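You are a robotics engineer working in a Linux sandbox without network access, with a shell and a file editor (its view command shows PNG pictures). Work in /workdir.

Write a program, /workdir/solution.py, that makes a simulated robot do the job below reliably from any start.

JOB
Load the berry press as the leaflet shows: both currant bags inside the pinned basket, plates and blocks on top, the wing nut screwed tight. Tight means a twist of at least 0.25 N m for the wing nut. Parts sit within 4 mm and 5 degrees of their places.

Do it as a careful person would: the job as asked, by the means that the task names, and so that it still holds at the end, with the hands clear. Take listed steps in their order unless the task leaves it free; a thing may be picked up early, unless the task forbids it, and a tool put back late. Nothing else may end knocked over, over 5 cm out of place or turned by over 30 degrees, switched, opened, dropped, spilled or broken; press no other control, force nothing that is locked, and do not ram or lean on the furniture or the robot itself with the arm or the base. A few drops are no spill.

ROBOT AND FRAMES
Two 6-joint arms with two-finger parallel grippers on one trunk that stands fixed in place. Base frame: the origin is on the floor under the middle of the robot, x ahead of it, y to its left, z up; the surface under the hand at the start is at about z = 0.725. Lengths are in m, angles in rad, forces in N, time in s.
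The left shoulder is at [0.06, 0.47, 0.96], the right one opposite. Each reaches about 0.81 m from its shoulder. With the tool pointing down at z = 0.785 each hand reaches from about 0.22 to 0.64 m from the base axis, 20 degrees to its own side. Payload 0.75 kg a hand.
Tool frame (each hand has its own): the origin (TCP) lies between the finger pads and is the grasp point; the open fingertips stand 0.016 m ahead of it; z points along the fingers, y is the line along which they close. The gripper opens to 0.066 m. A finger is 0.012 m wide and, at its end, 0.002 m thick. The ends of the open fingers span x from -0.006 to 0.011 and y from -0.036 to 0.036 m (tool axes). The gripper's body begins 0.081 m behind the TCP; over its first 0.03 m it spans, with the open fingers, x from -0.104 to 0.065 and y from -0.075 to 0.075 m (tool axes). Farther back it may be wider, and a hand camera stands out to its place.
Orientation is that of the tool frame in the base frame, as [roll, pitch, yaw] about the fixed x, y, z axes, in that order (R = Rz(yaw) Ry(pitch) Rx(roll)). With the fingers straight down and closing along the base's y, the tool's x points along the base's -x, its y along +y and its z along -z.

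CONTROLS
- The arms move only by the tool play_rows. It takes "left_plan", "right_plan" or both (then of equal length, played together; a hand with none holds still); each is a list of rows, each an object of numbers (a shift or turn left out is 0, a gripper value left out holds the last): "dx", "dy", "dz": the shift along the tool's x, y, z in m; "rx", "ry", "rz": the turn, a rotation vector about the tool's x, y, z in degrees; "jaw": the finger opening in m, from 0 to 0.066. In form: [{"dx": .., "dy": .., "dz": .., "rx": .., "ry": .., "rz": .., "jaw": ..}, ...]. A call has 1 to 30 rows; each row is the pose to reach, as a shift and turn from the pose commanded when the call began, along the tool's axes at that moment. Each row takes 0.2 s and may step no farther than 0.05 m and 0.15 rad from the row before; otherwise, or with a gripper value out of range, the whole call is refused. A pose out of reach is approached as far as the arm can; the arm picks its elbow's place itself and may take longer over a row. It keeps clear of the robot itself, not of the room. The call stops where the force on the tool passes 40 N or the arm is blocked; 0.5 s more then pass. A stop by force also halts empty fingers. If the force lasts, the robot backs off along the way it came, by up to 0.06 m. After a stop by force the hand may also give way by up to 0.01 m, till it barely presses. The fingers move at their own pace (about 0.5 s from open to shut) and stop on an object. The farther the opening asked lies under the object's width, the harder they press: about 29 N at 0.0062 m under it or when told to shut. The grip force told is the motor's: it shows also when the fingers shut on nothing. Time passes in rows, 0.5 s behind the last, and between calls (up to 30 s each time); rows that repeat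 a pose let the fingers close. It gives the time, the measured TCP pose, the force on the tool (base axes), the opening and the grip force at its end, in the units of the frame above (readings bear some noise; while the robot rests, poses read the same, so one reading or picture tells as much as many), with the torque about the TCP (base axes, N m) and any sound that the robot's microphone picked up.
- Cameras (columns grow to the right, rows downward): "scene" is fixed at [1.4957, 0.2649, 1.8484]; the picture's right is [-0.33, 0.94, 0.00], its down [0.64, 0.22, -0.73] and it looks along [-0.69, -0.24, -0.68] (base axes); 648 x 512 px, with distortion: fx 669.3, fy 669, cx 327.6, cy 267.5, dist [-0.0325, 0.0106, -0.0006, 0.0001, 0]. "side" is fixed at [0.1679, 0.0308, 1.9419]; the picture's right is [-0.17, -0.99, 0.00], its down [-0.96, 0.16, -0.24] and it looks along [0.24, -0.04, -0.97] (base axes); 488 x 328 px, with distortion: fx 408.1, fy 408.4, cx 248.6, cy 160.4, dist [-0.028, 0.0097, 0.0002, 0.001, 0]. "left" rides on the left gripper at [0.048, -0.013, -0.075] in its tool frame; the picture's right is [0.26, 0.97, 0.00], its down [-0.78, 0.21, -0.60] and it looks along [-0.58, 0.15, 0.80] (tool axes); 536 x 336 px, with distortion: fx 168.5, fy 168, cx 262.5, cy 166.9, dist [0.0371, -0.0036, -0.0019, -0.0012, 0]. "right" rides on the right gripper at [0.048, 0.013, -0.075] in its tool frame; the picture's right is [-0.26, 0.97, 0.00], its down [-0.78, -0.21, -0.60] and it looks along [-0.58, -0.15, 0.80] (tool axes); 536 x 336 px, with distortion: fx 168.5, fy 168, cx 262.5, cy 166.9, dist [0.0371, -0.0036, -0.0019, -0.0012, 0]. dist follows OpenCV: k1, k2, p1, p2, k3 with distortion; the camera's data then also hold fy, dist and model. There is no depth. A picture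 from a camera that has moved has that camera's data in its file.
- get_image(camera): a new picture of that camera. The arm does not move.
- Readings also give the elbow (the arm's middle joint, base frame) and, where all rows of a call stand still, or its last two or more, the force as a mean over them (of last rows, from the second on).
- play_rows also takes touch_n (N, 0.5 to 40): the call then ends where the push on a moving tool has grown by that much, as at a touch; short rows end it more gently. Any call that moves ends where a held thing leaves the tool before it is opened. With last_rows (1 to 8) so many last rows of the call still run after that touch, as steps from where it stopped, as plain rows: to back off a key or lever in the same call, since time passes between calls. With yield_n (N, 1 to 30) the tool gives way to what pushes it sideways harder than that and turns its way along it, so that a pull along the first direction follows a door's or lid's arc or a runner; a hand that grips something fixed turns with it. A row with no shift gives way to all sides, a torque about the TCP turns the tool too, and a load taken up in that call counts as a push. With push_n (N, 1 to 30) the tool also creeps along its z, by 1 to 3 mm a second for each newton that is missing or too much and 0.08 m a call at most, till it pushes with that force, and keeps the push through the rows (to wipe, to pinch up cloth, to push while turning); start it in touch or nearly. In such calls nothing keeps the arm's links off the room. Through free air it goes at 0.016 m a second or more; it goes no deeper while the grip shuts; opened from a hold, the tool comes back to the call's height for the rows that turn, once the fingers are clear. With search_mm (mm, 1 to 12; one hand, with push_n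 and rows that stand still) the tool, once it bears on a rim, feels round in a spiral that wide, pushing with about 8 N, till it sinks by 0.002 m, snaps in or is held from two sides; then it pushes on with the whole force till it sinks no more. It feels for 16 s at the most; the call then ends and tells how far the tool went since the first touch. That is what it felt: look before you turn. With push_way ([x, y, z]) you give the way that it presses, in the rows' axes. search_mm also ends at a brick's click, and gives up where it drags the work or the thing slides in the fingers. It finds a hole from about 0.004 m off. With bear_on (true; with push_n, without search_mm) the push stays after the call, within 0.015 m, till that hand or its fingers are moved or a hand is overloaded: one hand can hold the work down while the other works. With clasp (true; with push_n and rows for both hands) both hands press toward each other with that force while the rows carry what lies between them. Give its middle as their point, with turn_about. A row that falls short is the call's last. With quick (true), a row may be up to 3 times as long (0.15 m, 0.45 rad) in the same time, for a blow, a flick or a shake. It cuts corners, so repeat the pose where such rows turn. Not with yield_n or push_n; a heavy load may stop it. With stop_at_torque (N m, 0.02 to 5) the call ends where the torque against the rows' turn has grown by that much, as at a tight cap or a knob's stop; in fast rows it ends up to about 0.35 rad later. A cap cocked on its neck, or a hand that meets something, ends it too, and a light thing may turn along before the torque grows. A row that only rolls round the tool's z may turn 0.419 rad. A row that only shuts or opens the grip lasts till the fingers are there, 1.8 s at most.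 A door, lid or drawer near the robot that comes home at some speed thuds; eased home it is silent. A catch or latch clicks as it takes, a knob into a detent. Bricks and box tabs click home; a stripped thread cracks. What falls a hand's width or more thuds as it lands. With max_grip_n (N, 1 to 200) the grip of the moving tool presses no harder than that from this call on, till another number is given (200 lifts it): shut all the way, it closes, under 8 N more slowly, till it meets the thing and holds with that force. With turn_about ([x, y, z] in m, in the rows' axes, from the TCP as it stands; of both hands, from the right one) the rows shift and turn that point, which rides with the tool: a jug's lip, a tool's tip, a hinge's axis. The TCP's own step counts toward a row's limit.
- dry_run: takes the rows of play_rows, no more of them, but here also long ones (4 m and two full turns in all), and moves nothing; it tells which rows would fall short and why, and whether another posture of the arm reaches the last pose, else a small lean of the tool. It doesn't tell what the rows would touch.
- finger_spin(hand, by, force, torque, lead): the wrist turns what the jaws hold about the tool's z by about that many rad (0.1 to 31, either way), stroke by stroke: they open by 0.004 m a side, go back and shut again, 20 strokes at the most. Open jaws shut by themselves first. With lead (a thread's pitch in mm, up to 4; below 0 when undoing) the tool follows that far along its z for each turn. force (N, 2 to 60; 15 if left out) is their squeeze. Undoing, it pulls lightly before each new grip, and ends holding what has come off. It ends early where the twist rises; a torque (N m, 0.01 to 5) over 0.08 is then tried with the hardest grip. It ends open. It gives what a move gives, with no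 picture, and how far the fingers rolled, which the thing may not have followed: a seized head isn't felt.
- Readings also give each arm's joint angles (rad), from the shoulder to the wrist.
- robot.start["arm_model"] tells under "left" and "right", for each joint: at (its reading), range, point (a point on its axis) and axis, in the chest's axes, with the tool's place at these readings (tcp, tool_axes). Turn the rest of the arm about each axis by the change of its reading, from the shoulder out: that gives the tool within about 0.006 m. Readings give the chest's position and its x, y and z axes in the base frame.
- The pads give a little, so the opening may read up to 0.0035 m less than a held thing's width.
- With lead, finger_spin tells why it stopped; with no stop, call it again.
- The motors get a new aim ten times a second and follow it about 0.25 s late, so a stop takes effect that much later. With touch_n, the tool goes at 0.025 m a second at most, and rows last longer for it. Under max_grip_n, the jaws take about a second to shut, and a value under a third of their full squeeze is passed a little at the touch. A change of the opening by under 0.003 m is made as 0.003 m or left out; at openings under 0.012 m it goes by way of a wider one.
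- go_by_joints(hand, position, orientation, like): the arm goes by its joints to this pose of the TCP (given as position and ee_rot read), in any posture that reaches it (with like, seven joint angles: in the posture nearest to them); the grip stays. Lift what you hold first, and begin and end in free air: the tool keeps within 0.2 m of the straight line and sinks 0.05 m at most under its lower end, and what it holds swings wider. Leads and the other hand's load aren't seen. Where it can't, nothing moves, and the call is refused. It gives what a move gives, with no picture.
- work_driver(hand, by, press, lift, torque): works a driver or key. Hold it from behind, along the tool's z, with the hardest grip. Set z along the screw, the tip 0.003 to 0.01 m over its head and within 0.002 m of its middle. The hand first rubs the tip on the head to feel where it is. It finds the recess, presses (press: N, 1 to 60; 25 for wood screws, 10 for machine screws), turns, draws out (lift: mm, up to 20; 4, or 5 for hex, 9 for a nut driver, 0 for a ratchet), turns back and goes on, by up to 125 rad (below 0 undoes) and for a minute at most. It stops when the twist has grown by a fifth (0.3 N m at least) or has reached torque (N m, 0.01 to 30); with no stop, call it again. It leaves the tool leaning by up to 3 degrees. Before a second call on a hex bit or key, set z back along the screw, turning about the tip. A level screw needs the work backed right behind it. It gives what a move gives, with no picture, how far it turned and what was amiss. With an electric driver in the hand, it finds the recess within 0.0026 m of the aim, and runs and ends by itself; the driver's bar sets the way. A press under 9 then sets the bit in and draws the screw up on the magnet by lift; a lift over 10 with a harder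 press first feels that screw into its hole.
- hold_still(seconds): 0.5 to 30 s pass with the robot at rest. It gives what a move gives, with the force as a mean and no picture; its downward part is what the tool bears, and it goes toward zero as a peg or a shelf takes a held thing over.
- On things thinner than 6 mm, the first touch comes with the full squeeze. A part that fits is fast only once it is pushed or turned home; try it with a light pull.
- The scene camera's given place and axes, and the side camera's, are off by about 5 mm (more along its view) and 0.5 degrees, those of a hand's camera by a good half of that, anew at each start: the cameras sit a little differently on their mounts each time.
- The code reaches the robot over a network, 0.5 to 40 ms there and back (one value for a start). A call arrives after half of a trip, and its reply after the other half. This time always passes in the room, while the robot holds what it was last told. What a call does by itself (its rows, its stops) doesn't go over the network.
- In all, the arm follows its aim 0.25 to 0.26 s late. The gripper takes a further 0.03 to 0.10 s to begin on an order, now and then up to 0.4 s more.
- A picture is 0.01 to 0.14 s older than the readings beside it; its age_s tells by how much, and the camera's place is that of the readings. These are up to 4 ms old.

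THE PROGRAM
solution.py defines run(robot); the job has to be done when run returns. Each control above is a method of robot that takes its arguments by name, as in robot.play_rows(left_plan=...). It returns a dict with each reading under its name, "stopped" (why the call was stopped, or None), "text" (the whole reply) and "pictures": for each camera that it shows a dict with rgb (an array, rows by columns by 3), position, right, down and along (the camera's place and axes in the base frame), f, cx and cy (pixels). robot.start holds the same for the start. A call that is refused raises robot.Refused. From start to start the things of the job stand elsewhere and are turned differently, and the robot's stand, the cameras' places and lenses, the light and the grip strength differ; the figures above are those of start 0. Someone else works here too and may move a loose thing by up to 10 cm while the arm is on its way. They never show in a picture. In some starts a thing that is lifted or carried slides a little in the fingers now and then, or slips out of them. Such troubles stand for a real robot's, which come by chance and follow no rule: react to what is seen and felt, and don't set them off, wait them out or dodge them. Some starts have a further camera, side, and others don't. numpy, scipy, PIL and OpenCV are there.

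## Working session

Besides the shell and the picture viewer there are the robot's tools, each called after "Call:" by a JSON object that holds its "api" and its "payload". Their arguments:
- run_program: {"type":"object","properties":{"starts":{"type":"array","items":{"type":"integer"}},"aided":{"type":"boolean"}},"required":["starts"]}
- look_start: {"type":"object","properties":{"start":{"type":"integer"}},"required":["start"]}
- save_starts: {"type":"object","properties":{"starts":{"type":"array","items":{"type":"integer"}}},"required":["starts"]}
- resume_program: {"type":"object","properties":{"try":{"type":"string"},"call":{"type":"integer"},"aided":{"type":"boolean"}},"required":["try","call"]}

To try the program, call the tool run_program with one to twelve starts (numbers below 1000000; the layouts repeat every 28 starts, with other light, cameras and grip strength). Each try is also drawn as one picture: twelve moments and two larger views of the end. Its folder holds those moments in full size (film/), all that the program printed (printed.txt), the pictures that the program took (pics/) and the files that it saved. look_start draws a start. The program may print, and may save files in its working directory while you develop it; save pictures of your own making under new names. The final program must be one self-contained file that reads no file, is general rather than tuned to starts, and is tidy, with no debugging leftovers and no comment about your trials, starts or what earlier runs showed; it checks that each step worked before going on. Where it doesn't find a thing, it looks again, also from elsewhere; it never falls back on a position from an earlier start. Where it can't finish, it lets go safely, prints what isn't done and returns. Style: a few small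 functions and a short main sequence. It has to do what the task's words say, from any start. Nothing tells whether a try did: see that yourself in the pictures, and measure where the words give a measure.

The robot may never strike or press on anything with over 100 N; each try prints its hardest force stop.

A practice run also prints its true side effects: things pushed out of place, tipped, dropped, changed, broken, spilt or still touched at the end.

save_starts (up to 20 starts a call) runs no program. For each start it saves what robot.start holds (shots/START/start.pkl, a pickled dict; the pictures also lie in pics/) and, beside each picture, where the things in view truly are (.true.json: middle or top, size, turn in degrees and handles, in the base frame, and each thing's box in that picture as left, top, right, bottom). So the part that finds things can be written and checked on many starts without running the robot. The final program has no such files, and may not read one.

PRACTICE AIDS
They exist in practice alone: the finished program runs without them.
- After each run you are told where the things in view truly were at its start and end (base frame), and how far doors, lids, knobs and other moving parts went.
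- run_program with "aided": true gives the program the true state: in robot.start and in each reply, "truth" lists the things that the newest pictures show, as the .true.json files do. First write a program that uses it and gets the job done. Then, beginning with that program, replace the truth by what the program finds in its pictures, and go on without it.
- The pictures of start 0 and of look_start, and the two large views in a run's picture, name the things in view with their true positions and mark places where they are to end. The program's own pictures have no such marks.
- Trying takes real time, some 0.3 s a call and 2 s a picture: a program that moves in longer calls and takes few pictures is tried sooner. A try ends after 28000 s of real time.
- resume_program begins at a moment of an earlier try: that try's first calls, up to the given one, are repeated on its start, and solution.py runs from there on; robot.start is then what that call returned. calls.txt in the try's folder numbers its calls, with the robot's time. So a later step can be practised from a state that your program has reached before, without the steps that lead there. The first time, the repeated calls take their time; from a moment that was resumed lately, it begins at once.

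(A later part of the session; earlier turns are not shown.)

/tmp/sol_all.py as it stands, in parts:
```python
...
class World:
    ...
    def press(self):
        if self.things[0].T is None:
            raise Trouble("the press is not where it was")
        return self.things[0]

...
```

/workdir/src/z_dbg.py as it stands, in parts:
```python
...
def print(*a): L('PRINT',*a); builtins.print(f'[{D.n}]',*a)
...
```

Call:
{"api": "run_program", "payload": {"starts": [311,312,313,314,315,316,317,318,319,320,321,322]}}

```text
start 311: the program ran to its end; ended at 1960 s after 1200 calls; force stops 0; side effects: none; picture: runs/049_start311/film.png
truly, at the start (base frame, m): berry press middle [0.45, -0.05, 0.812], turned -90.0 degrees; black-banded basket half middle [0.519, 0.19, 0.775], turned -98.0 degrees; green-banded basket half middle [0.287, 0.367, 0.775], turned 85.0 degrees; currant bag middle [0.678, -0.275, 0.761], turned 102.0 degrees; pressing plate middle [0.557, -0.336, 0.742], turned -72.0 degrees; pressing block middle [0.553, -0.206, 0.737], turned 67.0 degrees; locking pin middle [0.304, 0.211, 0.733], turned 156.0 degrees; currant bag middle [0.337, -0.218, 0.761], turned -46.0 degrees; pressing plate middle [0.431, -0.349, 0.742], turned -84.0 degrees; pressing block middle [0.333, -0.322, 0.737], turned 57.0 degrees; locking pin middle [0.338, 0.113, 0.733], turned -173.0 degrees; wing nut middle [0.642, 0.308, 0.745], turned 9.0 degrees; pin holder middle [0.39, 0.335, 0.742], turned 0.0 degrees
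truly, at the end (base frame, m): berry press middle [0.392, -0.015, 0.812], turned -87.0 degrees; black-banded basket half middle [0.43, -0.012, 0.809], turned -88.0 degrees; green-banded basket half middle [0.373, -0.015, 0.809], turned 93.0 degrees; currant bag middle [0.369, -0.015, 0.795], turned 93.0 degrees; pressing plate middle [0.434, -0.012, 0.848], turned -89.0 degrees; pressing block middle [0.402, 0.007, 0.871], turned 95.0 degrees; locking pin middle [0.404, -0.09, 0.848], turned 70.0 degrees; currant bag middle [0.434, -0.012, 0.795], turned -88.0 degrees; pressing plate middle [0.372, -0.016, 0.848], turned 93.0 degrees; pressing block middle [0.403, -0.034, 0.871], turned -87.0 degrees; locking pin middle [0.397, 0.064, 0.848], turned -1.0 degrees; wing nut middle [0.401, -0.014, 0.902], turned -177.0 degrees; pin holder middle [0.39, 0.335, 0.742], turned 0.0 degrees
Trying again: the bag is not where it was

start 312: the program ran to its end; ended at 1558 s after 1060 calls; force stops 0; side effects: none; picture: runs/049_start312/film.png
truly, at the start (base frame, m): berry press middle [0.543, -0.108, 0.812], turned -100.0 degrees; black-banded basket half middle [0.599, 0.214, 0.775], turned -11.0 degrees; green-banded basket half middle [0.384, 0.117, 0.775], turned -51.0 degrees; currant bag middle [0.684, -0.381, 0.761], turned -3.0 degrees; pressing plate middle [0.569, -0.341, 0.742], turned 105.0 degrees; pressing block middle [0.342, -0.196, 0.737], turned 115.0 degrees; locking pin middle [0.585, 0.374, 0.733], turned -66.0 degrees; currant bag middle [0.351, -0.322, 0.761], turned -92.0 degrees; pressing plate middle [0.389, -0.507, 0.742], turned -131.0 degrees; pressing block middle [0.467, -0.335, 0.737], turned 155.0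 degrees; locking pin middle [0.316, 0.272, 0.733], turned 46.0 degrees; wing nut middle [0.431, 0.389, 0.745], turned 15.0 degrees; pin holder middle [0.44, 0.285, 0.742], turned 0.0 degrees
truly, at the end (base frame, m): berry press middle [0.391, 0.008, 0.812], turned -106.0 degrees; black-banded basket half middle [0.427, -0.002, 0.809], turned -106.0 degrees; green-banded basket half middle [0.372, 0.014, 0.809], turned 73.0 degrees; currant bag middle [0.37, 0.014, 0.795], turned 73.0 degrees; pressing plate middle [0.37, 0.016, 0.848], turned 73.0 degrees; pressing block middle [0.405, 0.026, 0.871], turned -107.0 degrees; locking pin middle [0.378, -0.067, 0.848], turned 73.0 degrees; currant bag middle [0.431, -0.004, 0.795], turned -106.0 degrees; pressing plate middle [0.431, -0.003, 0.848], turned -107.0 degrees; pressing block middle [0.396, -0.014, 0.871], turned -106.0 degrees; locking pin middle [0.421, 0.08, 0.848], turned -3.0 degrees; wing nut middle [0.4, 0.005, 0.902], turned 75.0 degrees; pin holder middle [0.44, 0.285, 0.742], turned 0.0 degrees

start 313: the program ran to its end; ended at 1672 s after 1077 calls; force stops 1, the hardest at 40 N; side effects: none; picture: runs/049_start313/film.png
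truly, at the start (base frame, m): berry press middle [0.45, -0.1, 0.812], turned -90.0 degrees; black-banded basket half middle [0.48, 0.113, 0.775], turned 76.0 degrees; green-banded basket half middle [0.32, 0.13, 0.775], turned -45.0 degrees; currant bag middle [0.572, -0.316, 0.761], turned -89.0 degrees; pressing plate middle [0.27, -0.24, 0.742], turned -87.0 degrees; pressing block middle [0.282, -0.064, 0.737], turned 11.0 degrees; locking pin middle [0.35, 0.373, 0.733], turned 50.0 degrees; currant bag middle [0.441, -0.283, 0.761], turned 139.0 degrees; pressing plate middle [0.493, -0.44, 0.742], turned -3.0 degrees; pressing block middle [0.316, -0.447, 0.737], turned 55.0 degrees; locking pin middle [0.623, 0.38, 0.733], turned -71.0 degrees; wing nut middle [0.489, 0.28, 0.745], turned -79.0 degrees; pin holder middle [0.39, 0.285, 0.742], turned 0.0 degrees; leaflet middle [0.711, -0.019, 0.858], turned -83.0 degrees
truly, at the end (base frame, m): berry press middle [0.383, 0.021, 0.812], turned -99.0 degrees; black-banded basket half middle [0.42, 0.016, 0.809], turned -99.0 degrees; green-banded basket half middle [0.364, 0.025, 0.809], turned 81.0 degrees; currant bag middle [0.36, 0.022, 0.795], turned 83.0 degrees; pressing plate middle [0.362, 0.025, 0.848], turned 80.0 degrees; pressing block middle [0.394, 0.04, 0.871], turned -98.0 degrees; locking pin middle [0.381, -0.056, 0.848], turned 65.0 degrees; currant bag middle [0.424, 0.015, 0.795], turned -99.0 degrees; pressing plate middle [0.425, 0.015, 0.848], turned -100.0 degrees; pressing block middle [0.39, 0.0, 0.871], turned 82.0 degrees; locking pin middle [0.405, 0.096, 0.848], turned -19.0 degrees; wing nut middle [0.392, 0.019, 0.902], turned -97.0 degrees; pin holder middle [0.39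, 0.285, 0.742], turned 0.0 degrees
Trying again: the right arm was stopped: stopped in row 11 (right hand): the force on the tool passed its limit at 40 N (the readings are from after the stop); the commanded pose is now the measured one
Trying again: the block has shifted

start 314: the program ran to its end; ended at 1821 s after 1165 calls; force stops 0; side effects: none; picture: runs/049_start314/film.png
truly, at the start (base frame, m): berry press middle [0.468, -0.111, 0.812], turned 93.0 degrees; black-banded basket half middle [0.566, 0.154, 0.775], turned -89.0 degrees; green-banded basket half middle [0.387, 0.097, 0.775], turned 165.0 degrees; currant bag middle [0.628, -0.295, 0.761], turned -7.0 degrees; pressing plate middle [0.651, -0.434, 0.742], turned -150.0 degrees; pressing block middle [0.339, -0.296, 0.737], turned 66.0 degrees; locking pin middle [0.343, 0.346, 0.733], turned -14.0 degrees; currant bag middle [0.52, -0.289, 0.761], turned 93.0 degrees; pressing plate middle [0.438, -0.474, 0.742], turned 98.0 degrees; pressing block middle [0.321, -0.426, 0.737], turned -1.0 degrees; locking pin middle [0.332, 0.211, 0.733], turned -86.0 degrees; wing nut middle [0.604, 0.377, 0.745], turned 59.0 degrees; pin holder middle [0.44, 0.285, 0.742], turned 0.0 degrees
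truly, at the end (base frame, m): berry press middle [0.388, -0.068, 0.812], turned 85.0 degrees; black-banded basket half middle [0.351, -0.066, 0.809], turned 85.0 degrees; green-banded basket half middle [0.407, -0.071, 0.809], turned -95.0 degrees; currant bag middle [0.412, -0.071, 0.795], turned -95.0 degrees; pressing plate middle [0.347, -0.065, 0.848], turned 84.0 degrees; pressing block middle [0.38, -0.048, 0.871], turned -95.0 degrees; locking pin middle [0.372, -0.145, 0.848], turned -158.0 degrees; currant bag middle [0.348, -0.065, 0.795], turned 85.0 degrees; pressing plate middle [0.41, -0.071, 0.848], turned -96.0 degrees; pressing block middle [0.376, -0.088, 0.871], turned 86.0 degrees; locking pin middle [0.385, 0.008, 0.848], turned 1.0 degrees; wing nut middle [0.379, -0.067, 0.902], turned -126.0 degrees; pin holder middle [0.44, 0.285, 0.742], turned 0.0 degrees
Trying again: the right arm was stopped: stopped in row 11 (right hand): the held thing left the tool; the commanded pose is now the measured one
Trying again: the left arm was stopped: stopped in row 5 (left hand): the held thing left the tool; the commanded pose is now the measured one

start 315: the program ran to its end; ended at 1610 s after 1076 calls; force stops 0; side effects: none; picture: runs/049_start315/film.png
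truly, at the start (base frame, m): berry press middle [0.459, -0.027, 0.812], turned -6.0 degrees; black-banded basket half middle [0.25, -0.001, 0.775], turned 103.0 degrees; green-banded basket half middle [0.302, 0.183, 0.775], turned -29.0 degrees; currant bag middle [0.545, -0.298, 0.761], turned -76.0 degrees; pressing plate middle [0.509, -0.422, 0.742], turned 36.0 degrees; pressing block middle [0.328, -0.223, 0.737], turned -40.0 degrees; locking pin middle [0.438, 0.324, 0.733], turned 11.0 degrees; currant bag middle [0.424, -0.279, 0.761], turned 67.0 degrees; pressing plate middle [0.221, -0.207, 0.742], turned 86.0 degrees; pressing block middle [0.33, -0.343, 0.737], turned 161.0 degrees; locking pin middle [0.578, 0.315, 0.733], turned -149.0 degrees; wing nut middle [0.47, 0.19, 0.745], turned -52.0 degrees; leaflet middle [0.738, -0.073, 0.858], turned -91.0 degrees; pin holder middle [0.34, 0.335, 0.742], turned 0.0 degrees
truly, at the end (base frame, m): berry press middle [0.397, 0.017, 0.812], turned 0.0 degrees; black-banded basket half middle [0.396, 0.055, 0.809], turned 0.0 degrees; green-banded basket half middle [0.396, -0.001, 0.809], turned 180.0 degrees; currant bag middle [0.398, 0.06, 0.795], turned 0.0 degrees; pressing plate middle [0.398, -0.005, 0.848], turned 179.0 degrees; pressing block middle [0.417, 0.027, 0.871], turned -176.0 degrees; locking pin middle [0.473, 0.026, 0.848], turned -2.0 degrees; currant bag middle [0.396, -0.003, 0.795], turned -180.0 degrees; pressing plate middle [0.394, 0.059, 0.848], turned 1.0 degrees; pressing block middle [0.375, 0.026, 0.871], turned 4.0 degrees; locking pin middle [0.319, 0.027, 0.848], turned 56.0 degrees; wing nut middle [0.397, 0.027, 0.902], turned 81.0 degrees; pin holder middle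 [0.34, 0.335, 0.742], turned 0.0 degrees

start 316: the program ran to its end; ended at 1521 s after 1027 calls; force stops 0; side effects: none; picture: runs/049_start316/film.png
truly, at the start (base frame, m): berry press middle [0.516, -0.039, 0.812], turned -92.0 degrees; black-banded basket half middle [0.579, 0.175, 0.775], turned -90.0 degrees; green-banded basket half middle [0.418, 0.195, 0.775], turned -87.0 degrees; currant bag middle [0.619, -0.214, 0.761], turned -144.0 degrees; pressing plate middle [0.533, -0.441, 0.742], turned 169.0 degrees; pressing block middle [0.402, -0.216, 0.737], turned 15.0 degrees; locking pin middle [0.312, 0.369, 0.733], turned 161.0 degrees; currant bag middle [0.38, -0.4, 0.761], turned -143.0 degrees; pressing plate middle [0.494, -0.308, 0.742], turned -70.0 degrees; pressing block middle [0.341, -0.138, 0.737], turned -174.0 degrees; locking pin middle [0.635, 0.326, 0.733], turned 1.0 degrees; wing nut middle [0.662, 0.436, 0.745], turned 46.0 degrees; pin holder middle [0.44, 0.335, 0.742], turned 0.0 degrees
truly, at the end (base frame, m): berry press middle [0.424, -0.031, 0.812], turned -100.0 degrees; black-banded basket half middle [0.462, -0.038, 0.809], turned -101.0 degrees; green-banded basket half middle [0.406, -0.027, 0.809], turned 80.0 degrees; currant bag middle [0.467, -0.038, 0.795], turned -99.0 degrees; pressing plate middle [0.402, -0.025, 0.848], turned 79.0 degrees; pressing block middle [0.428, -0.053, 0.871], turned -102.0 degrees; locking pin middle [0.448, 0.043, 0.848], turned -3.0 degrees; currant bag middle [0.401, -0.027, 0.795], turned 80.0 degrees; pressing plate middle [0.464, -0.039, 0.848], turned -101.0 degrees; pressing block middle [0.436, -0.011, 0.871], turned 79.0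 degrees; locking pin middle [0.419, -0.108, 0.848], turned 43.0 degrees; wing nut middle [0.434, -0.033, 0.902], turned -111.0 degrees; pin holder middle [0.44, 0.335, 0.742], turned 0.0 degrees

start 317: the program ran to its end; ended at 1676 s after 1086 calls; force stops 0; side effects: none; picture: runs/049_start317/film.png
truly, at the start (base frame, m): berry press middle [0.53, -0.049, 0.812], turned -93.0 degrees; black-banded basket half middle [0.599, 0.196, 0.775], turned -72.0 degrees; green-banded basket half middle [0.428, 0.186, 0.775], turned -73.0 degrees; currant bag middle [0.621, -0.267, 0.761], turned -73.0 degrees; pressing plate middle [0.527, -0.445, 0.742], turned -94.0 degrees; pressing block middle [0.335, -0.004, 0.737], turned -86.0 degrees; locking pin middle [0.442, 0.442, 0.733], turned -49.0 degrees; currant bag middle [0.481, -0.262, 0.761], turned -56.0 degrees; pressing plate middle [0.338, -0.247, 0.742], turned 45.0 degrees; pressing block middle [0.328, -0.382, 0.737], turned -36.0 degrees; locking pin middle [0.333, 0.059, 0.733], turned -99.0 degrees; wing nut middle [0.63, 0.393, 0.745], turned -1.0 degrees; pin holder middle [0.44, 0.335, 0.742], turned 0.0 degrees
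truly, at the end (base frame, m): berry press middle [0.357, -0.062, 0.812], turned -106.0 degrees; black-banded basket half middle [0.394, -0.072, 0.809], turned -107.0 degrees; green-banded basket half middle [0.339, -0.056, 0.809], turned 74.0 degrees; currant bag middle [0.398, -0.072, 0.795], turned -107.0 degrees; pressing plate middle [0.398, -0.072, 0.848], turned -106.0 degrees; pressing block middle [0.372, -0.043, 0.871], turned -104.0 degrees; locking pin middle [0.388, 0.01, 0.848], turned -4.0 degrees; currant bag middle [0.335, -0.053, 0.795], turned 74.0 degrees; pressing plate middle [0.337, -0.056, 0.848], turned 73.0 degrees; pressing block middle [0.362, -0.084, 0.871], turned 76.0 degrees; locking pin middle [0.344, -0.138, 0.848], turned 37.0 degrees; wing nut middle [0.366, -0.064, 0.902], turned -112.0 degrees; pin holder middle [0.44, 0.335, 0.742], turned 0.0 degrees
Trying again: the fingers did not get round the block

start 318: the program ran to its end; ended at 1643 s after 1070 calls; force stops 0; side effects: none; picture: runs/049_start318/film.png
truly, at the start (base frame, m): berry press middle [0.538, 0.027, 0.812], turned -171.0 degrees; black-banded basket half middle [0.336, 0.199, 0.775], turned -94.0 degrees; green-banded basket half middle [0.488, 0.223, 0.775], turned -7.0 degrees; currant bag middle [0.615, -0.177, 0.761], turned 78.0 degrees; pressing plate middle [0.633, -0.368, 0.742], turned -119.0 degrees; pressing block middle [0.349, -0.153, 0.737], turned 136.0 degrees; locking pin middle [0.572, 0.401, 0.733], turned 159.0 degrees; currant bag middle [0.508, -0.235, 0.761], turned -81.0 degrees; pressing plate middle [0.489, -0.419, 0.742], turned 69.0 degrees; pressing block middle [0.382, -0.263, 0.737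], turned -1.0 degrees; locking pin middle [0.514, 0.346, 0.733], turned 10.0 degrees; wing nut middle [0.67, 0.264, 0.745], turned 7.0 degrees; pin holder middle [0.44, 0.335, 0.742], turned 0.0 degrees
truly, at the end (base frame, m): berry press middle [0.39, 0.004, 0.812], turned -160.0 degrees; black-banded basket half middle [0.404, -0.031, 0.809], turned -160.0 degrees; green-banded basket half middle [0.384, 0.023, 0.809], turned 20.0 degrees; currant bag middle [0.382, 0.026, 0.795], turned 20.0 degrees; pressing plate middle [0.406, -0.035, 0.848], turned -160.0 degrees; pressing block middle [0.415, 0.003, 0.871], turned -159.0 degrees; locking pin middle [0.321, -0.03, 0.848], turned 100.0 degrees; currant bag middle [0.405, -0.034, 0.795], turned -159.0 degrees; pressing plate middle [0.383, 0.025, 0.848], turned 20.0 degrees; pressing block middle [0.376, -0.012, 0.871], turned -159.0 degrees; locking pin middle [0.467, 0.022, 0.848], turned -20.0 degrees; wing nut middle [0.393, -0.005, 0.902], turned -166.0 degrees; pin holder middle [0.44, 0.335, 0.742], turned 0.0 degrees
Trying again: the press is not where it was

start 319: the program ran to its end; ended at 1768 s after 1164 calls; force stops 0; side effects: none; picture: runs/049_start319/film.png
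truly, at the start (base frame, m): berry press middle [0.538, -0.006, 0.812], turned -174.0 degrees; black-banded basket half middle [0.632, 0.252, 0.775], turned -87.0 degrees; green-banded basket half middle [0.375, 0.173, 0.775], turned 3.0 degrees; currant bag middle [0.597, -0.231, 0.761], turned 27.0 degrees; pressing plate middle [0.616, -0.416, 0.742], turned -131.0 degrees; pressing block middle [0.351, 0.037, 0.737], turned 57.0 degrees; locking pin middle [0.341, 0.429, 0.733], turned 9.0 degrees; currant bag middle [0.365, -0.337, 0.761], turned 1.0 degrees; pressing plate middle [0.383, -0.227, 0.742], turned -97.0 degrees; pressing block middle [0.481, -0.347, 0.737], turned 171.0 degrees; locking pin middle [0.532, 0.262, 0.733], turned -118.0 degrees; wing nut middle [0.35, 0.28, 0.745], turned 99.0 degrees
truly, at the end (base frame, m): berry press middle [0.395, 0.014, 0.812], turned 162.0 degrees; black-banded basket half middle [0.382, -0.021, 0.809], turned 162.0 degrees; green-banded basket half middle [0.4, 0.033, 0.809], turned -17.0 degrees; currant bag middle [0.401, 0.036, 0.795], turned -17.0 degrees; pressing plate middle [0.381, -0.025, 0.848], turned 161.0 degrees; pressing block middle [0.371, 0.01, 0.871], turned 161.0 degrees; locking pin middle [0.319, 0.029, 0.848], turned 85.0 degrees; currant bag middle [0.382, -0.025, 0.795], turned 163.0 degrees; pressing plate middle [0.402, 0.036, 0.848], turned -19.0 degrees; pressing block middle [0.412, -0.002, 0.871], turned 160.0 degrees; locking pin middle [0.465, -0.018, 0.848], turned -35.0 degrees; wing nut middle [0.392, 0.005, 0.902], turned -147.0 degrees; pin holder middle [0.44, 0.385, 0.742], turned 0.0 degrees
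Trying again: the black is not where it was

start 320: the program ran to its end; ended at 1690 s after 1101 calls; force stops 0; side effects: none; picture: runs/049_start320/film.png
truly, at the start (base frame, m): berry press middle [0.488, -0.038, 0.812], turned -89.0 degrees; black-banded basket half middle [0.549, 0.217, 0.775], turned -92.0 degrees; green-banded basket half middle [0.438, 0.182, 0.775], turned -95.0 degrees; currant bag middle [0.584, -0.272, 0.761], turned -80.0 degrees; pressing plate middle [0.626, -0.45, 0.742], turned -94.0 degrees; pressing block middle [0.388, -0.41, 0.737], turned -46.0 degrees; locking pin middle [0.309, 0.315, 0.733], turned -84.0 degrees; currant bag middle [0.477, -0.225, 0.761], turned -31.0 degrees; pressing plate middle [0.479, -0.371, 0.742], turned 89.0 degrees; pressing block middle [0.361, -0.21, 0.737], turned -170.0 degrees; locking pin middle [0.324, 0.151, 0.733], turned -11.0 degrees; wing nut middle [0.69, 0.302, 0.745], turned -148.0 degrees; pin holder middle [0.44, 0.335, 0.742], turned 0.0 degrees
truly, at the end (base frame, m): berry press middle [0.389, -0.024, 0.812], turned -95.0 degrees; black-banded basket half middle [0.428, -0.026, 0.809], turned -94.0 degrees; green-banded basket half middle [0.37, -0.022, 0.809], turned 85.0 degrees; currant bag middle [0.367, -0.023, 0.795], turned 84.0 degrees; pressing plate middle [0.432, -0.027, 0.848], turned -95.0 degrees; pressing block middle [0.402, -0.002, 0.871], turned 83.0 degrees; locking pin middle [0.392, -0.101, 0.848], turned 74.0 degrees; currant bag middle [0.431, -0.026, 0.795], turned -95.0 degrees; pressing plate middle [0.368, -0.019, 0.848], turned 84.0 degrees; pressing block middle [0.399, -0.045, 0.871], turned 84.0 degrees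; locking pin middle [0.404, 0.053, 0.848], turned -20.0 degrees; wing nut middle [0.398, -0.025, 0.902], turned 69.0 degrees; pin holder middle [0.44, 0.335, 0.742], turned 0.0 degrees

start 321: the program ran to its end; ended at 1619 s after 1070 calls; force stops 0; side effects: none; picture: runs/049_start321/film.png
truly, at the start (base frame, m): berry press middle [0.448, -0.031, 0.812], turned -91.0 degrees; black-banded basket half middle [0.529, 0.175, 0.775], turned -90.0 degrees; green-banded basket half middle [0.347, 0.167, 0.775], turned 31.0 degrees; currant bag middle [0.537, -0.21, 0.761], turned -79.0 degrees; pressing plate middle [0.588, -0.402, 0.742], turned 58.0 degrees; pressing block middle [0.301, -0.209, 0.737], turned -114.0 degrees; locking pin middle [0.258, 0.371, 0.733], turned -176.0 degrees; currant bag middle [0.404, -0.279, 0.761], turned -66.0 degrees; pressing plate middle [0.413, -0.515, 0.742], turned 112.0 degrees; pressing block middle [0.283, -0.367, 0.737], turned -102.0 degrees; locking pin middle [0.57, 0.307, 0.733], turned 5.0 degrees; wing nut middle [0.653, 0.312, 0.745], turned 157.0 degrees; pin holder middle [0.39, 0.335, 0.742], turned 0.0 degrees; leaflet middle [0.722, -0.022, 0.858], turned -83.0 degrees
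truly, at the end (base frame, m): berry press middle [0.394, 0.015, 0.812], turned -101.0 degrees; black-banded basket half middle [0.431, 0.006, 0.809], turned -101.0 degrees; green-banded basket half middle [0.376, 0.018, 0.809], turned 79.0 degrees; currant bag middle [0.374, 0.019, 0.795], turned 79.0 degrees; pressing plate middle [0.435, 0.006, 0.848], turned -102.0 degrees; pressing block middle [0.407, 0.035, 0.871], turned 76.0 degrees; locking pin middle [0.388, -0.063, 0.848], turned 39.0 degrees; currant bag middle [0.436, 0.007, 0.795], turned -100.0 degrees; pressing plate middle [0.374, 0.021, 0.848], turned 78.0 degrees; pressing block middle [0.401, -0.008, 0.871], turned 77.0 degrees; locking pin middle [0.418, 0.088, 0.848], turned -7.0 degrees; wing nut middle [0.403, 0.013, 0.902], turned 34.0 degrees; pin holder middle [0.39, 0.335, 0.742], turned 0.0 degrees
Trying again: the left arm was stopped: stopped in row 19 (left hand): the arm was blocked; the commanded pose is now the measured one

start 322: the program ran to its end; ended at 1850 s after 1218 calls; force stops 0; side effects: none; picture: runs/049_start322/film.png
truly, at the start (base frame, m): berry press middle [0.562, 0.017, 0.812], turned -90.0 degrees; black-banded basket half middle [0.586, 0.233, 0.775], turned 159.0 degrees; green-banded basket half middle [0.38, 0.243, 0.775], turned 47.0 degrees; currant bag middle [0.573, -0.212, 0.761], turned -72.0 degrees; pressing plate middle [0.411, -0.372, 0.742], turned -74.0 degrees; pressing block middle [0.371, -0.042, 0.737], turned -76.0 degrees; locking pin middle [0.608, 0.419, 0.733], turned 64.0 degrees; currant bag middle [0.716, -0.399, 0.761], turned 48.0 degrees; pressing plate middle [0.578, -0.395, 0.742],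 turned -60.0 degrees; pressing block middle [0.467, -0.199, 0.737], turned 147.0 degrees; locking pin middle [0.595, 0.369, 0.733], turned 85.0 degrees; wing nut middle [0.37, 0.427, 0.745], turned 64.0 degrees
truly, at the end (base frame, m): berry press middle [0.406, 0.01, 0.812], turned -79.0 degrees; black-banded basket half middle [0.443, 0.017, 0.809], turned -79.0 degrees; green-banded basket half middle [0.387, 0.006, 0.809], turned 101.0 degrees; currant bag middle [0.447, 0.017, 0.795], turned -80.0 degrees; pressing plate middle [0.383, 0.005, 0.848], turned 100.0 degrees; pressing block middle [0.419, -0.008, 0.871], turned 101.0 degrees; locking pin middle [0.43, -0.064, 0.848], turned 97.0 degrees; currant bag middle [0.385, 0.008, 0.795], turned 101.0 degrees; pressing plate middle [0.446, 0.018, 0.848], turned -79.0 degrees; pressing block middle [0.41, 0.031, 0.871], turned 102.0 degrees; locking pin middle [0.401, 0.087, 0.848], turned -3.0 degrees; wing nut middle [0.416, 0.012, 0.902], turned 38.0 degrees; pin holder middle [0.49, 0.385, 0.742], turned 0.0 degrees
The bag sits badly and is taken again.
The bag sits badly and is taken again.
```

```bash
cd /workdir; ls runs/049_start311; cat > dev/ends.py <<'E'
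import numpy as np,sys
# press(x,y,yaw) then parts: kind x y yaw
data={
311:"p .392 -.015 -87;k .43 -.012 -88;g .373 -.015 93;b .369 -.015 93;l .434 -.012 -89;o .402 .007 95;i .404 -.09 0;b .434 -.012 -88;l .372 -.016 93;o .403 -.034 -87;i .397 .064 0;n .401 -.014 0",
312:"p .391 .008 -106;k .427 -.002 -106;g .372 .014 73;b .37 .014 73;l .37 .016 73;o .405 .026 -107;i .378 -.067 0;b .431 -.004 -106;l .431 -.003 -107;o .396 -.014 -106;i .421 .08 0;n .4 .005 0",
313:"p .383 .021 -99;k .42 .016 -99;g .364 .025 81;b .36 .022 83;l .362 .025 80;o .394 .04 -98;i .381 -.056 0;b .424 .015 -99;l .425 .015 -100;o .39 0 82;i .405 .096 0;n .392 .019 0",
314:"p .388 -.068 85;k .351 -.066 85;g .407 -.071 -95;b .412 -.071 -95;l .347 -.065 84;o .38 -.048 -95;i .372 -.145 0;b .348 -.065 85;l .41 -.071 -96;o .376 -.088 86;i .385 .008 0;n .379 -.067 0",
315:"p .397 .017 0;k .396 .055 0;g .396 -.001 180;b .398 .06 0;l .398 -.005 179;o .417 .027 -176;i .473 .026 0;b .396 -.003 -180;l .394 .059 1;o .375 .026 4;i .319 .027 0;n .397 .027 0",
316:"p .424 -.031 -100;k .462 -.038 -101;g .406 -.027 80;b .467 -.038 -99;l .402 -.025 79;o .428 -.053 -102;i .448 .043 0;b .401 -.027 80;l .464 -.039 -101;o .436 -.011 79;i .419 -.108 0;n .434 -.033 0",
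317:"p .357 -.062 -106;k .394 -.072 -107;g .339 -.056 74;b .398 -.072 -107;l .398 -.072 -106;o .372 -.043 -104;i .388 .01 0;b .335 -.053 74;l .337 -.056 73;o .362 -.084 76;i .344 -.138 0;n .366 -.064 0",
318:"p .39 .004 -160;k .404 -.031 -160;g .384 .023 20;b .382 .026 20;l .406 -.035 -160;o .415 .003 -159;i .321 -.03 0;b .405 -.034 -159;l .383 .025 20;o .376 -.012 -159;i .467 .022 0;n .393 -.005 0",
319:"p .395 .014 162;k .382 -.021 162;g .4 .033 -17;b .401 .036 -17;l .381 -.025 161;o .371 .01 161;i .319 .029 0;b .382 -.025 163;l .402 .036 -19;o .412 -.002 160;i .465 -.018 0;n .392 .005 0",
320:"p .389 -.024 -95;k .428 -.026 -94;g .37 -.022 85;b .367 -.023 84;l .432 -.027 -95;o .402 -.002 83;i .392 -.101 0;b .431 -.026 -95;l .368 -.019 84;o .399 -.045 84;i .404 .053 0;n .398 -.025 0",
321:"p .394 .015 -101;k .431 .006 -101;g .376 .018 79;b .374 .019 79;l .435 .006 -102;o .407 .035 76;i .388 -.063 0;b .436 .007 -100;l .374 .021 78;o .401 -.008 77;i .418 .088 0;n .403 .013 0",
322:"p .406 .01 -79;k .443 .017 -79;g .387 .006 101;b .447 .017 -80;l .383 .005 100;o .419 -.008 101;i .43 -.064 0;b .385 .008 101;l .446 .018 -79;o .41 .031 102;i .401 .087 0;n .416 .012 0"}
place=dict(k=(0,28.4),g=(0,28.4),b=(0,32),l=(0,31.5),o=(21,0),i=(77,0),n=(0,0))
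for s,d in data.items():
    P=[(a.split()[0],*map(float,a.split()[1:])) for a in d.split(';')]; _,px,py,yaw=P[0]; a=np.radians(yaw)
    R=np.array([[np.cos(a),np.sin(a)],[-np.sin(a),np.cos(a)]]); W={}
    for k,x,y,t in P[1:]:
        u=R@[x-px,y-py]*1000-[0,9.5]; e=min(np.linalg.norm(u-sg*np.array(place[k])) for sg in ((1,) if k=='k' else (-1,) if k=='g' else (1,-1)))
        W[k]=np.maximum(W.get(k,0),[e,0 if k in'in' else abs((t-yaw+90)%180-90)])
    print(s,{k:(round(v[0],1),int(v[1])) for k,v in W.items()}.__str__().replace('np.float64',''))
E
python dev/ends.py
```

```text
calls.txt
film
film.png
pics
printed.txt
solution.py
311 {'k': ((1.0), 1), 'g': ((1.0), 0), 'b': ((1.3), 1), 'l': ((2.0), 2), 'o': ((1.7), 2), 'i': ((2.1), 0), 'n': ((0.7), 0)}
312 {'k': ((0.6), 0), 'g': ((1.1), 1), 'b': ((0.7), 1), 'l': ((1.9), 1), 'o': ((1.8), 1), 'i': ((1.9), 0), 'n': ((0.4), 0)}
313 {'k': ((1.0), 0), 'g': ((1.1), 0), 'b': ((2.6), 2), 'l': ((1.6), 1), 'o': ((1.7), 1), 'i': ((0.9), 0), 'n': ((0.6), 0)}
314 {'k': ((1.5), 0), 'g': ((1.4), 0), 'b': ((1.9), 0), 'l': ((1.1), 1), 'o': ((1.8), 1), 'i': ((1.6), 0), 'n': ((0.5), 0)}
315 {'k': ((1.0), 0), 'g': ((1.3), 0), 'b': ((2.7), 0), 'l': ((3.2), 1), 'o': ((1.1), 4), 'i': ((1.1), 0), 'n': ((0.5), 0)}
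316 {'k': ((0.8), 1), 'g': ((0.9), 0), 'b': ((2.1), 1), 'l': ((2.2), 1), 'o': ((1.7), 2), 'i': ((1.3), 0), 'n': ((0.7), 0)}
317 {'k': ((0.7), 1), 'g': ((0.8), 0), 'b': ((2.8), 1), 'l': ((2.1), 1), 'o': ((1.8), 2), 'i': ((1.1), 0), 'n': ((0.6), 0)}
318 {'k': ((1.2), 0), 'g': ((1.3), 0), 'b': ((1.3), 1), 'l': ((2.0), 0), 'o': ((2.5), 1), 'i': ((1.5), 0), 'n': ((0.3), 0)}
319 {'k': ((1.7), 0), 'g': ((1.3), 1), 'b': ((1.1), 1), 'l': ((1.3), 1), 'o': ((1.8), 2), 'i': ((0.9), 0), 'n': ((0.1), 0)}
320 {'k': ((1.8), 1), 'g': ((0.4), 0), 'b': ((1.7), 1), 'l': ((3.2), 1), 'o': ((2.6), 2), 'i': ((1.6), 0), 'n': ((0.5), 0)}
321 {'k': ((1.8), 0), 'g': ((0.8), 0), 'b': ((2.1), 1), 'l': ((2.4), 1), 'o': ((1.8), 3), 'i': ((0.9), 0), 'n': ((0.4), 0)}
322 {'k': ((0.3), 0), 'g': ((0.6), 0), 'b': ((2.5), 1), 'l': ((1.6), 1), 'o': ((1.9), 1), 'i': ((0.5), 0), 'n': ((0.7), 0)}
```

View /workdir/runs/049_start315/film.png

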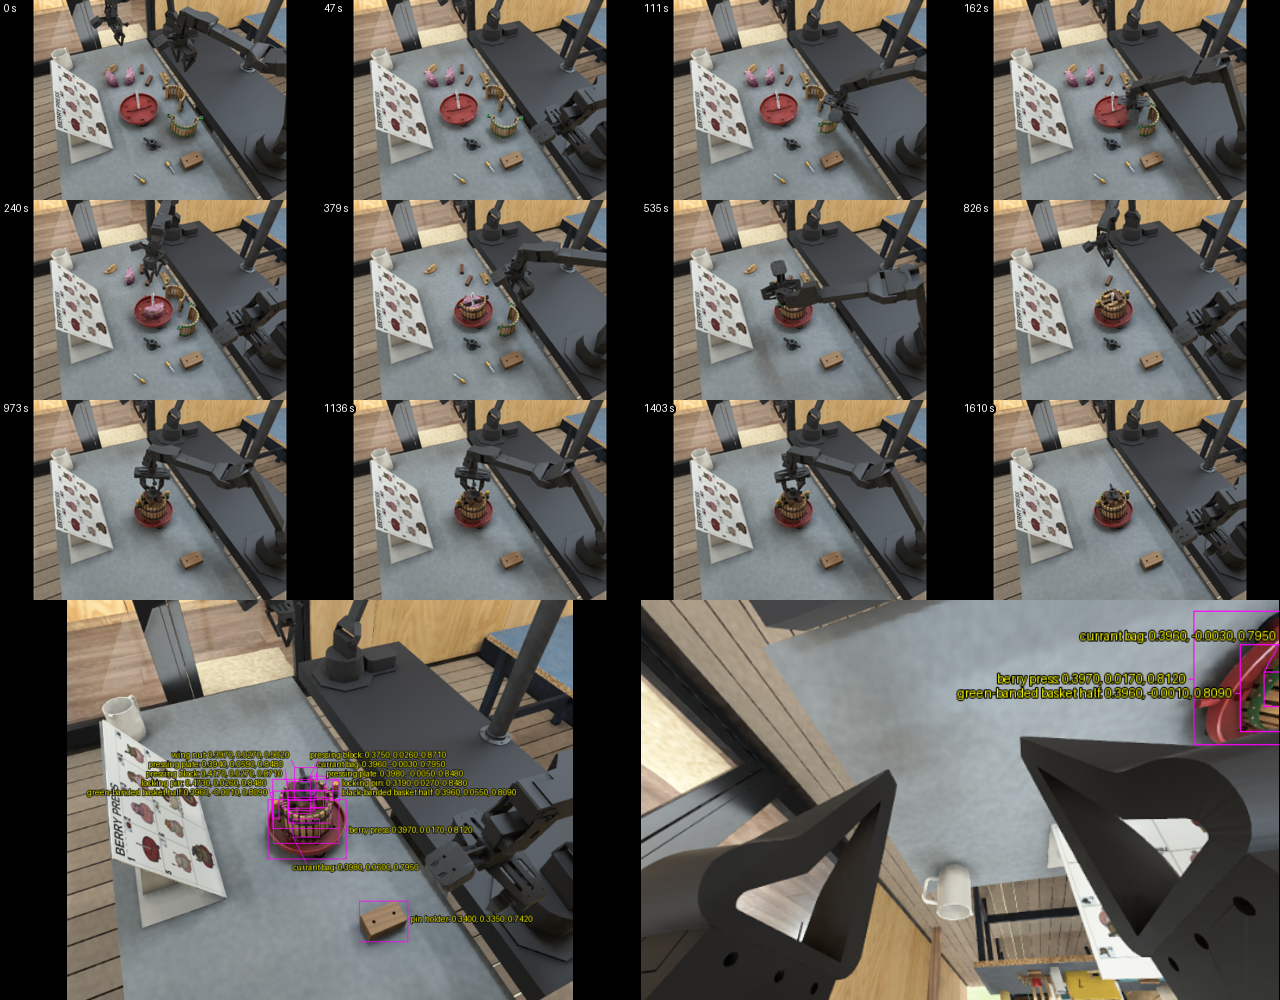

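```bash
cd /workdir; rm -rf runs/049*/pics; grep -n "#" solution.py | cut -c1-170; head -30 solution.py; grep -nE "open\(|pickle|truth|imwrite|import " solution.py; cmp solution.py backup/final_049.py
```

```text
26:OPEN, EMPTY = 0.066, 0.002  # Openings of the fingers.
27:PAD = np.array([3.4, 0, 11]) * MM  # Where the fingers take hold, in the tool frame.
38:# ---------------------------------------------------------------- poses
89:# ---------------------------------------------------------------- shapes (mm, as lists of quads)
91:# Colours of faces that look up, with the table as 1.
180:# Sections of a finger along the tool's z: z, x from, x to, thickness.
213:# ---------------------------------------------------------------- pictures
441:        # Errors along one outline are alike, so many points tell little more than some dozens.
446:# Rounds of edge fitting: how many pixels to scan, and the blurs to use in turn.
510:# ---------------------------------------------------------------- where things are
517:# Changes of pose that leave a thing looking much the same.
536:LAST_SEEN = 2  # The weight of a hint at where a thing got lost.
572:        self.upset = set()  # The halves that were in a hand when trouble came, and so may have toppled.
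575:            # The joints' offsets nearly cancel at the tool, in the middle of its workspace.
747:                score *= (green == (kind == "green")) * (1 + .25 * (T[2, 1] < -.5))  # On its back it is in more shade.
779:        if any(hint[:2] == (LAST_SEEN, kind) for hint in self.hints):  # At the table's edge it blends with the room.
885:# ---------------------------------------------------------------- arms
923:        self.errors = np.zeros(12)  # Offsets of the six joints, and a nudge of the tool for all else.
1049:            self.jump(self.sent)  # A row that falls short leaves the robot's commanded pose apart from this one.
1067:            self.jaw = min(max(self.width, 0), OPEN)  # The fingertips may have caught on the table.
1072:# ---------------------------------------------------------------- ways through the room
1074:# Boxes round the hand in the tool frame: hand camera, rail, camera bracket, wrist.
1092:        self.heights[:int(.18 / self.CELL)] = .835  # The robot's platform.
1094:            if hint[:2] == (LAST_SEEN, "press"):  # Its spindle may stand anywhere round there.
1097:        self.heights[:, int(1.42 / self.CELL):] = 2  # The wall on the left.
1185:# ---------------------------------------------------------------- places on the press
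1188:# The parts in the leaflet's order, with their sides of the press. Side 1 is the spout's.
1191:BAG_PLAY = np.array([1.5 * MM, 1.5 * MM, 1.5 * DEG])  # How far a bag may be off before its half has to follow it.
1215:        T = T @ shift(y=.7 * MM)  # Room for a finger between the bags.
1239:# ---------------------------------------------------------------- grasps
1241:# tool is a pose in the thing's frame. Rough grasps serve only to shift a thing on the table.
1275:# A toppled half is taken across an edge board: to be stood on its foot, or at least to be laid down elsewhere.
1280:FLANKS = grasps(8, on_arc(61, 88, (-60.8, 60.8), 60), rough=True)  # For a half that leans forward on something.
1281:# A long part should not stick out of the camera's picture.
1392:# ---------------------------------------------------------------- finding and carrying
1395:# The way into a seat, in mm: heights over the seat and distances kept from the spindle. The points in the air
1396:# tell how well to hit them; at those inside the part may catch; trim is how well it should stand in the end.
1473:    thing.mishaps.append(grasp.tool)  # Until the move has come to a good end.
1475:    for height in (.018, -.0015 * (thing.kind != "pin")):  # Round a lying pin, the fingers just clear the table.
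1581:    if thing and thing.kind in HALVES and inv(arm.in_hand)[2, 3] < .06:  # The fingers are under the half's eye.
1622:# ---------------------------------------------------------------- the job
1624:SNUG, TIGHT = .16, .55  # Readings in N m, with an allowance for the friction in the wrist.
1625:LONGEST_LEAD = .04  # How far the command may run ahead of the soft arm when it pulls.
1636:            if not bag.loose and bag.fit is not None and bag.fit < .5 * GOOD_FIT["bag"]:  # A half may have shoved it.
"""Loads the berry press: bags, basket halves, pins, plates, blocks, wing nut.

The hand cameras fit edge models of the parts, which also corrects the arms' readings.
Each part is then carried to its place under visual control, and checked there.
"""
from collections import namedtuple
from contextlib import suppress
from copy import copy
from functools import partial
from itertools import groupby, product
from operator import attrgetter

import cv2
import numpy as np
from numpy.linalg import inv, norm
from scipy.interpolate import interp1d
from scipy.linalg import block_diag
from scipy.spatial import cKDTree
from scipy.spatial.distance import cdist
from scipy.spatial.transform import Rotation

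TABLE = 0.725
MM = 0.001
DEG = np.pi / 180
DOWN = np.diag([-1.0, 1.0, -1.0, 1.0])
OPEN, EMPTY = 0.066, 0.002  # Openings of the fingers.
PAD = np.array([3.4, 0, 11]) * MM  # Where the fingers take hold, in the tool frame.


class Trouble(Exception):
6:from collections import namedtuple
7:from contextlib import suppress
8:from copy import copy
9:from functools import partial
10:from itertools import groupby, product
11:from operator import attrgetter
13:import cv2
14:import numpy as np
15:from numpy.linalg import inv, norm
16:from scipy.interpolate import interp1d
17:from scipy.linalg import block_diag
18:from scipy.spatial import cKDTree
19:from scipy.spatial.distance import cdist
20:from scipy.spatial.transform import Rotation
```

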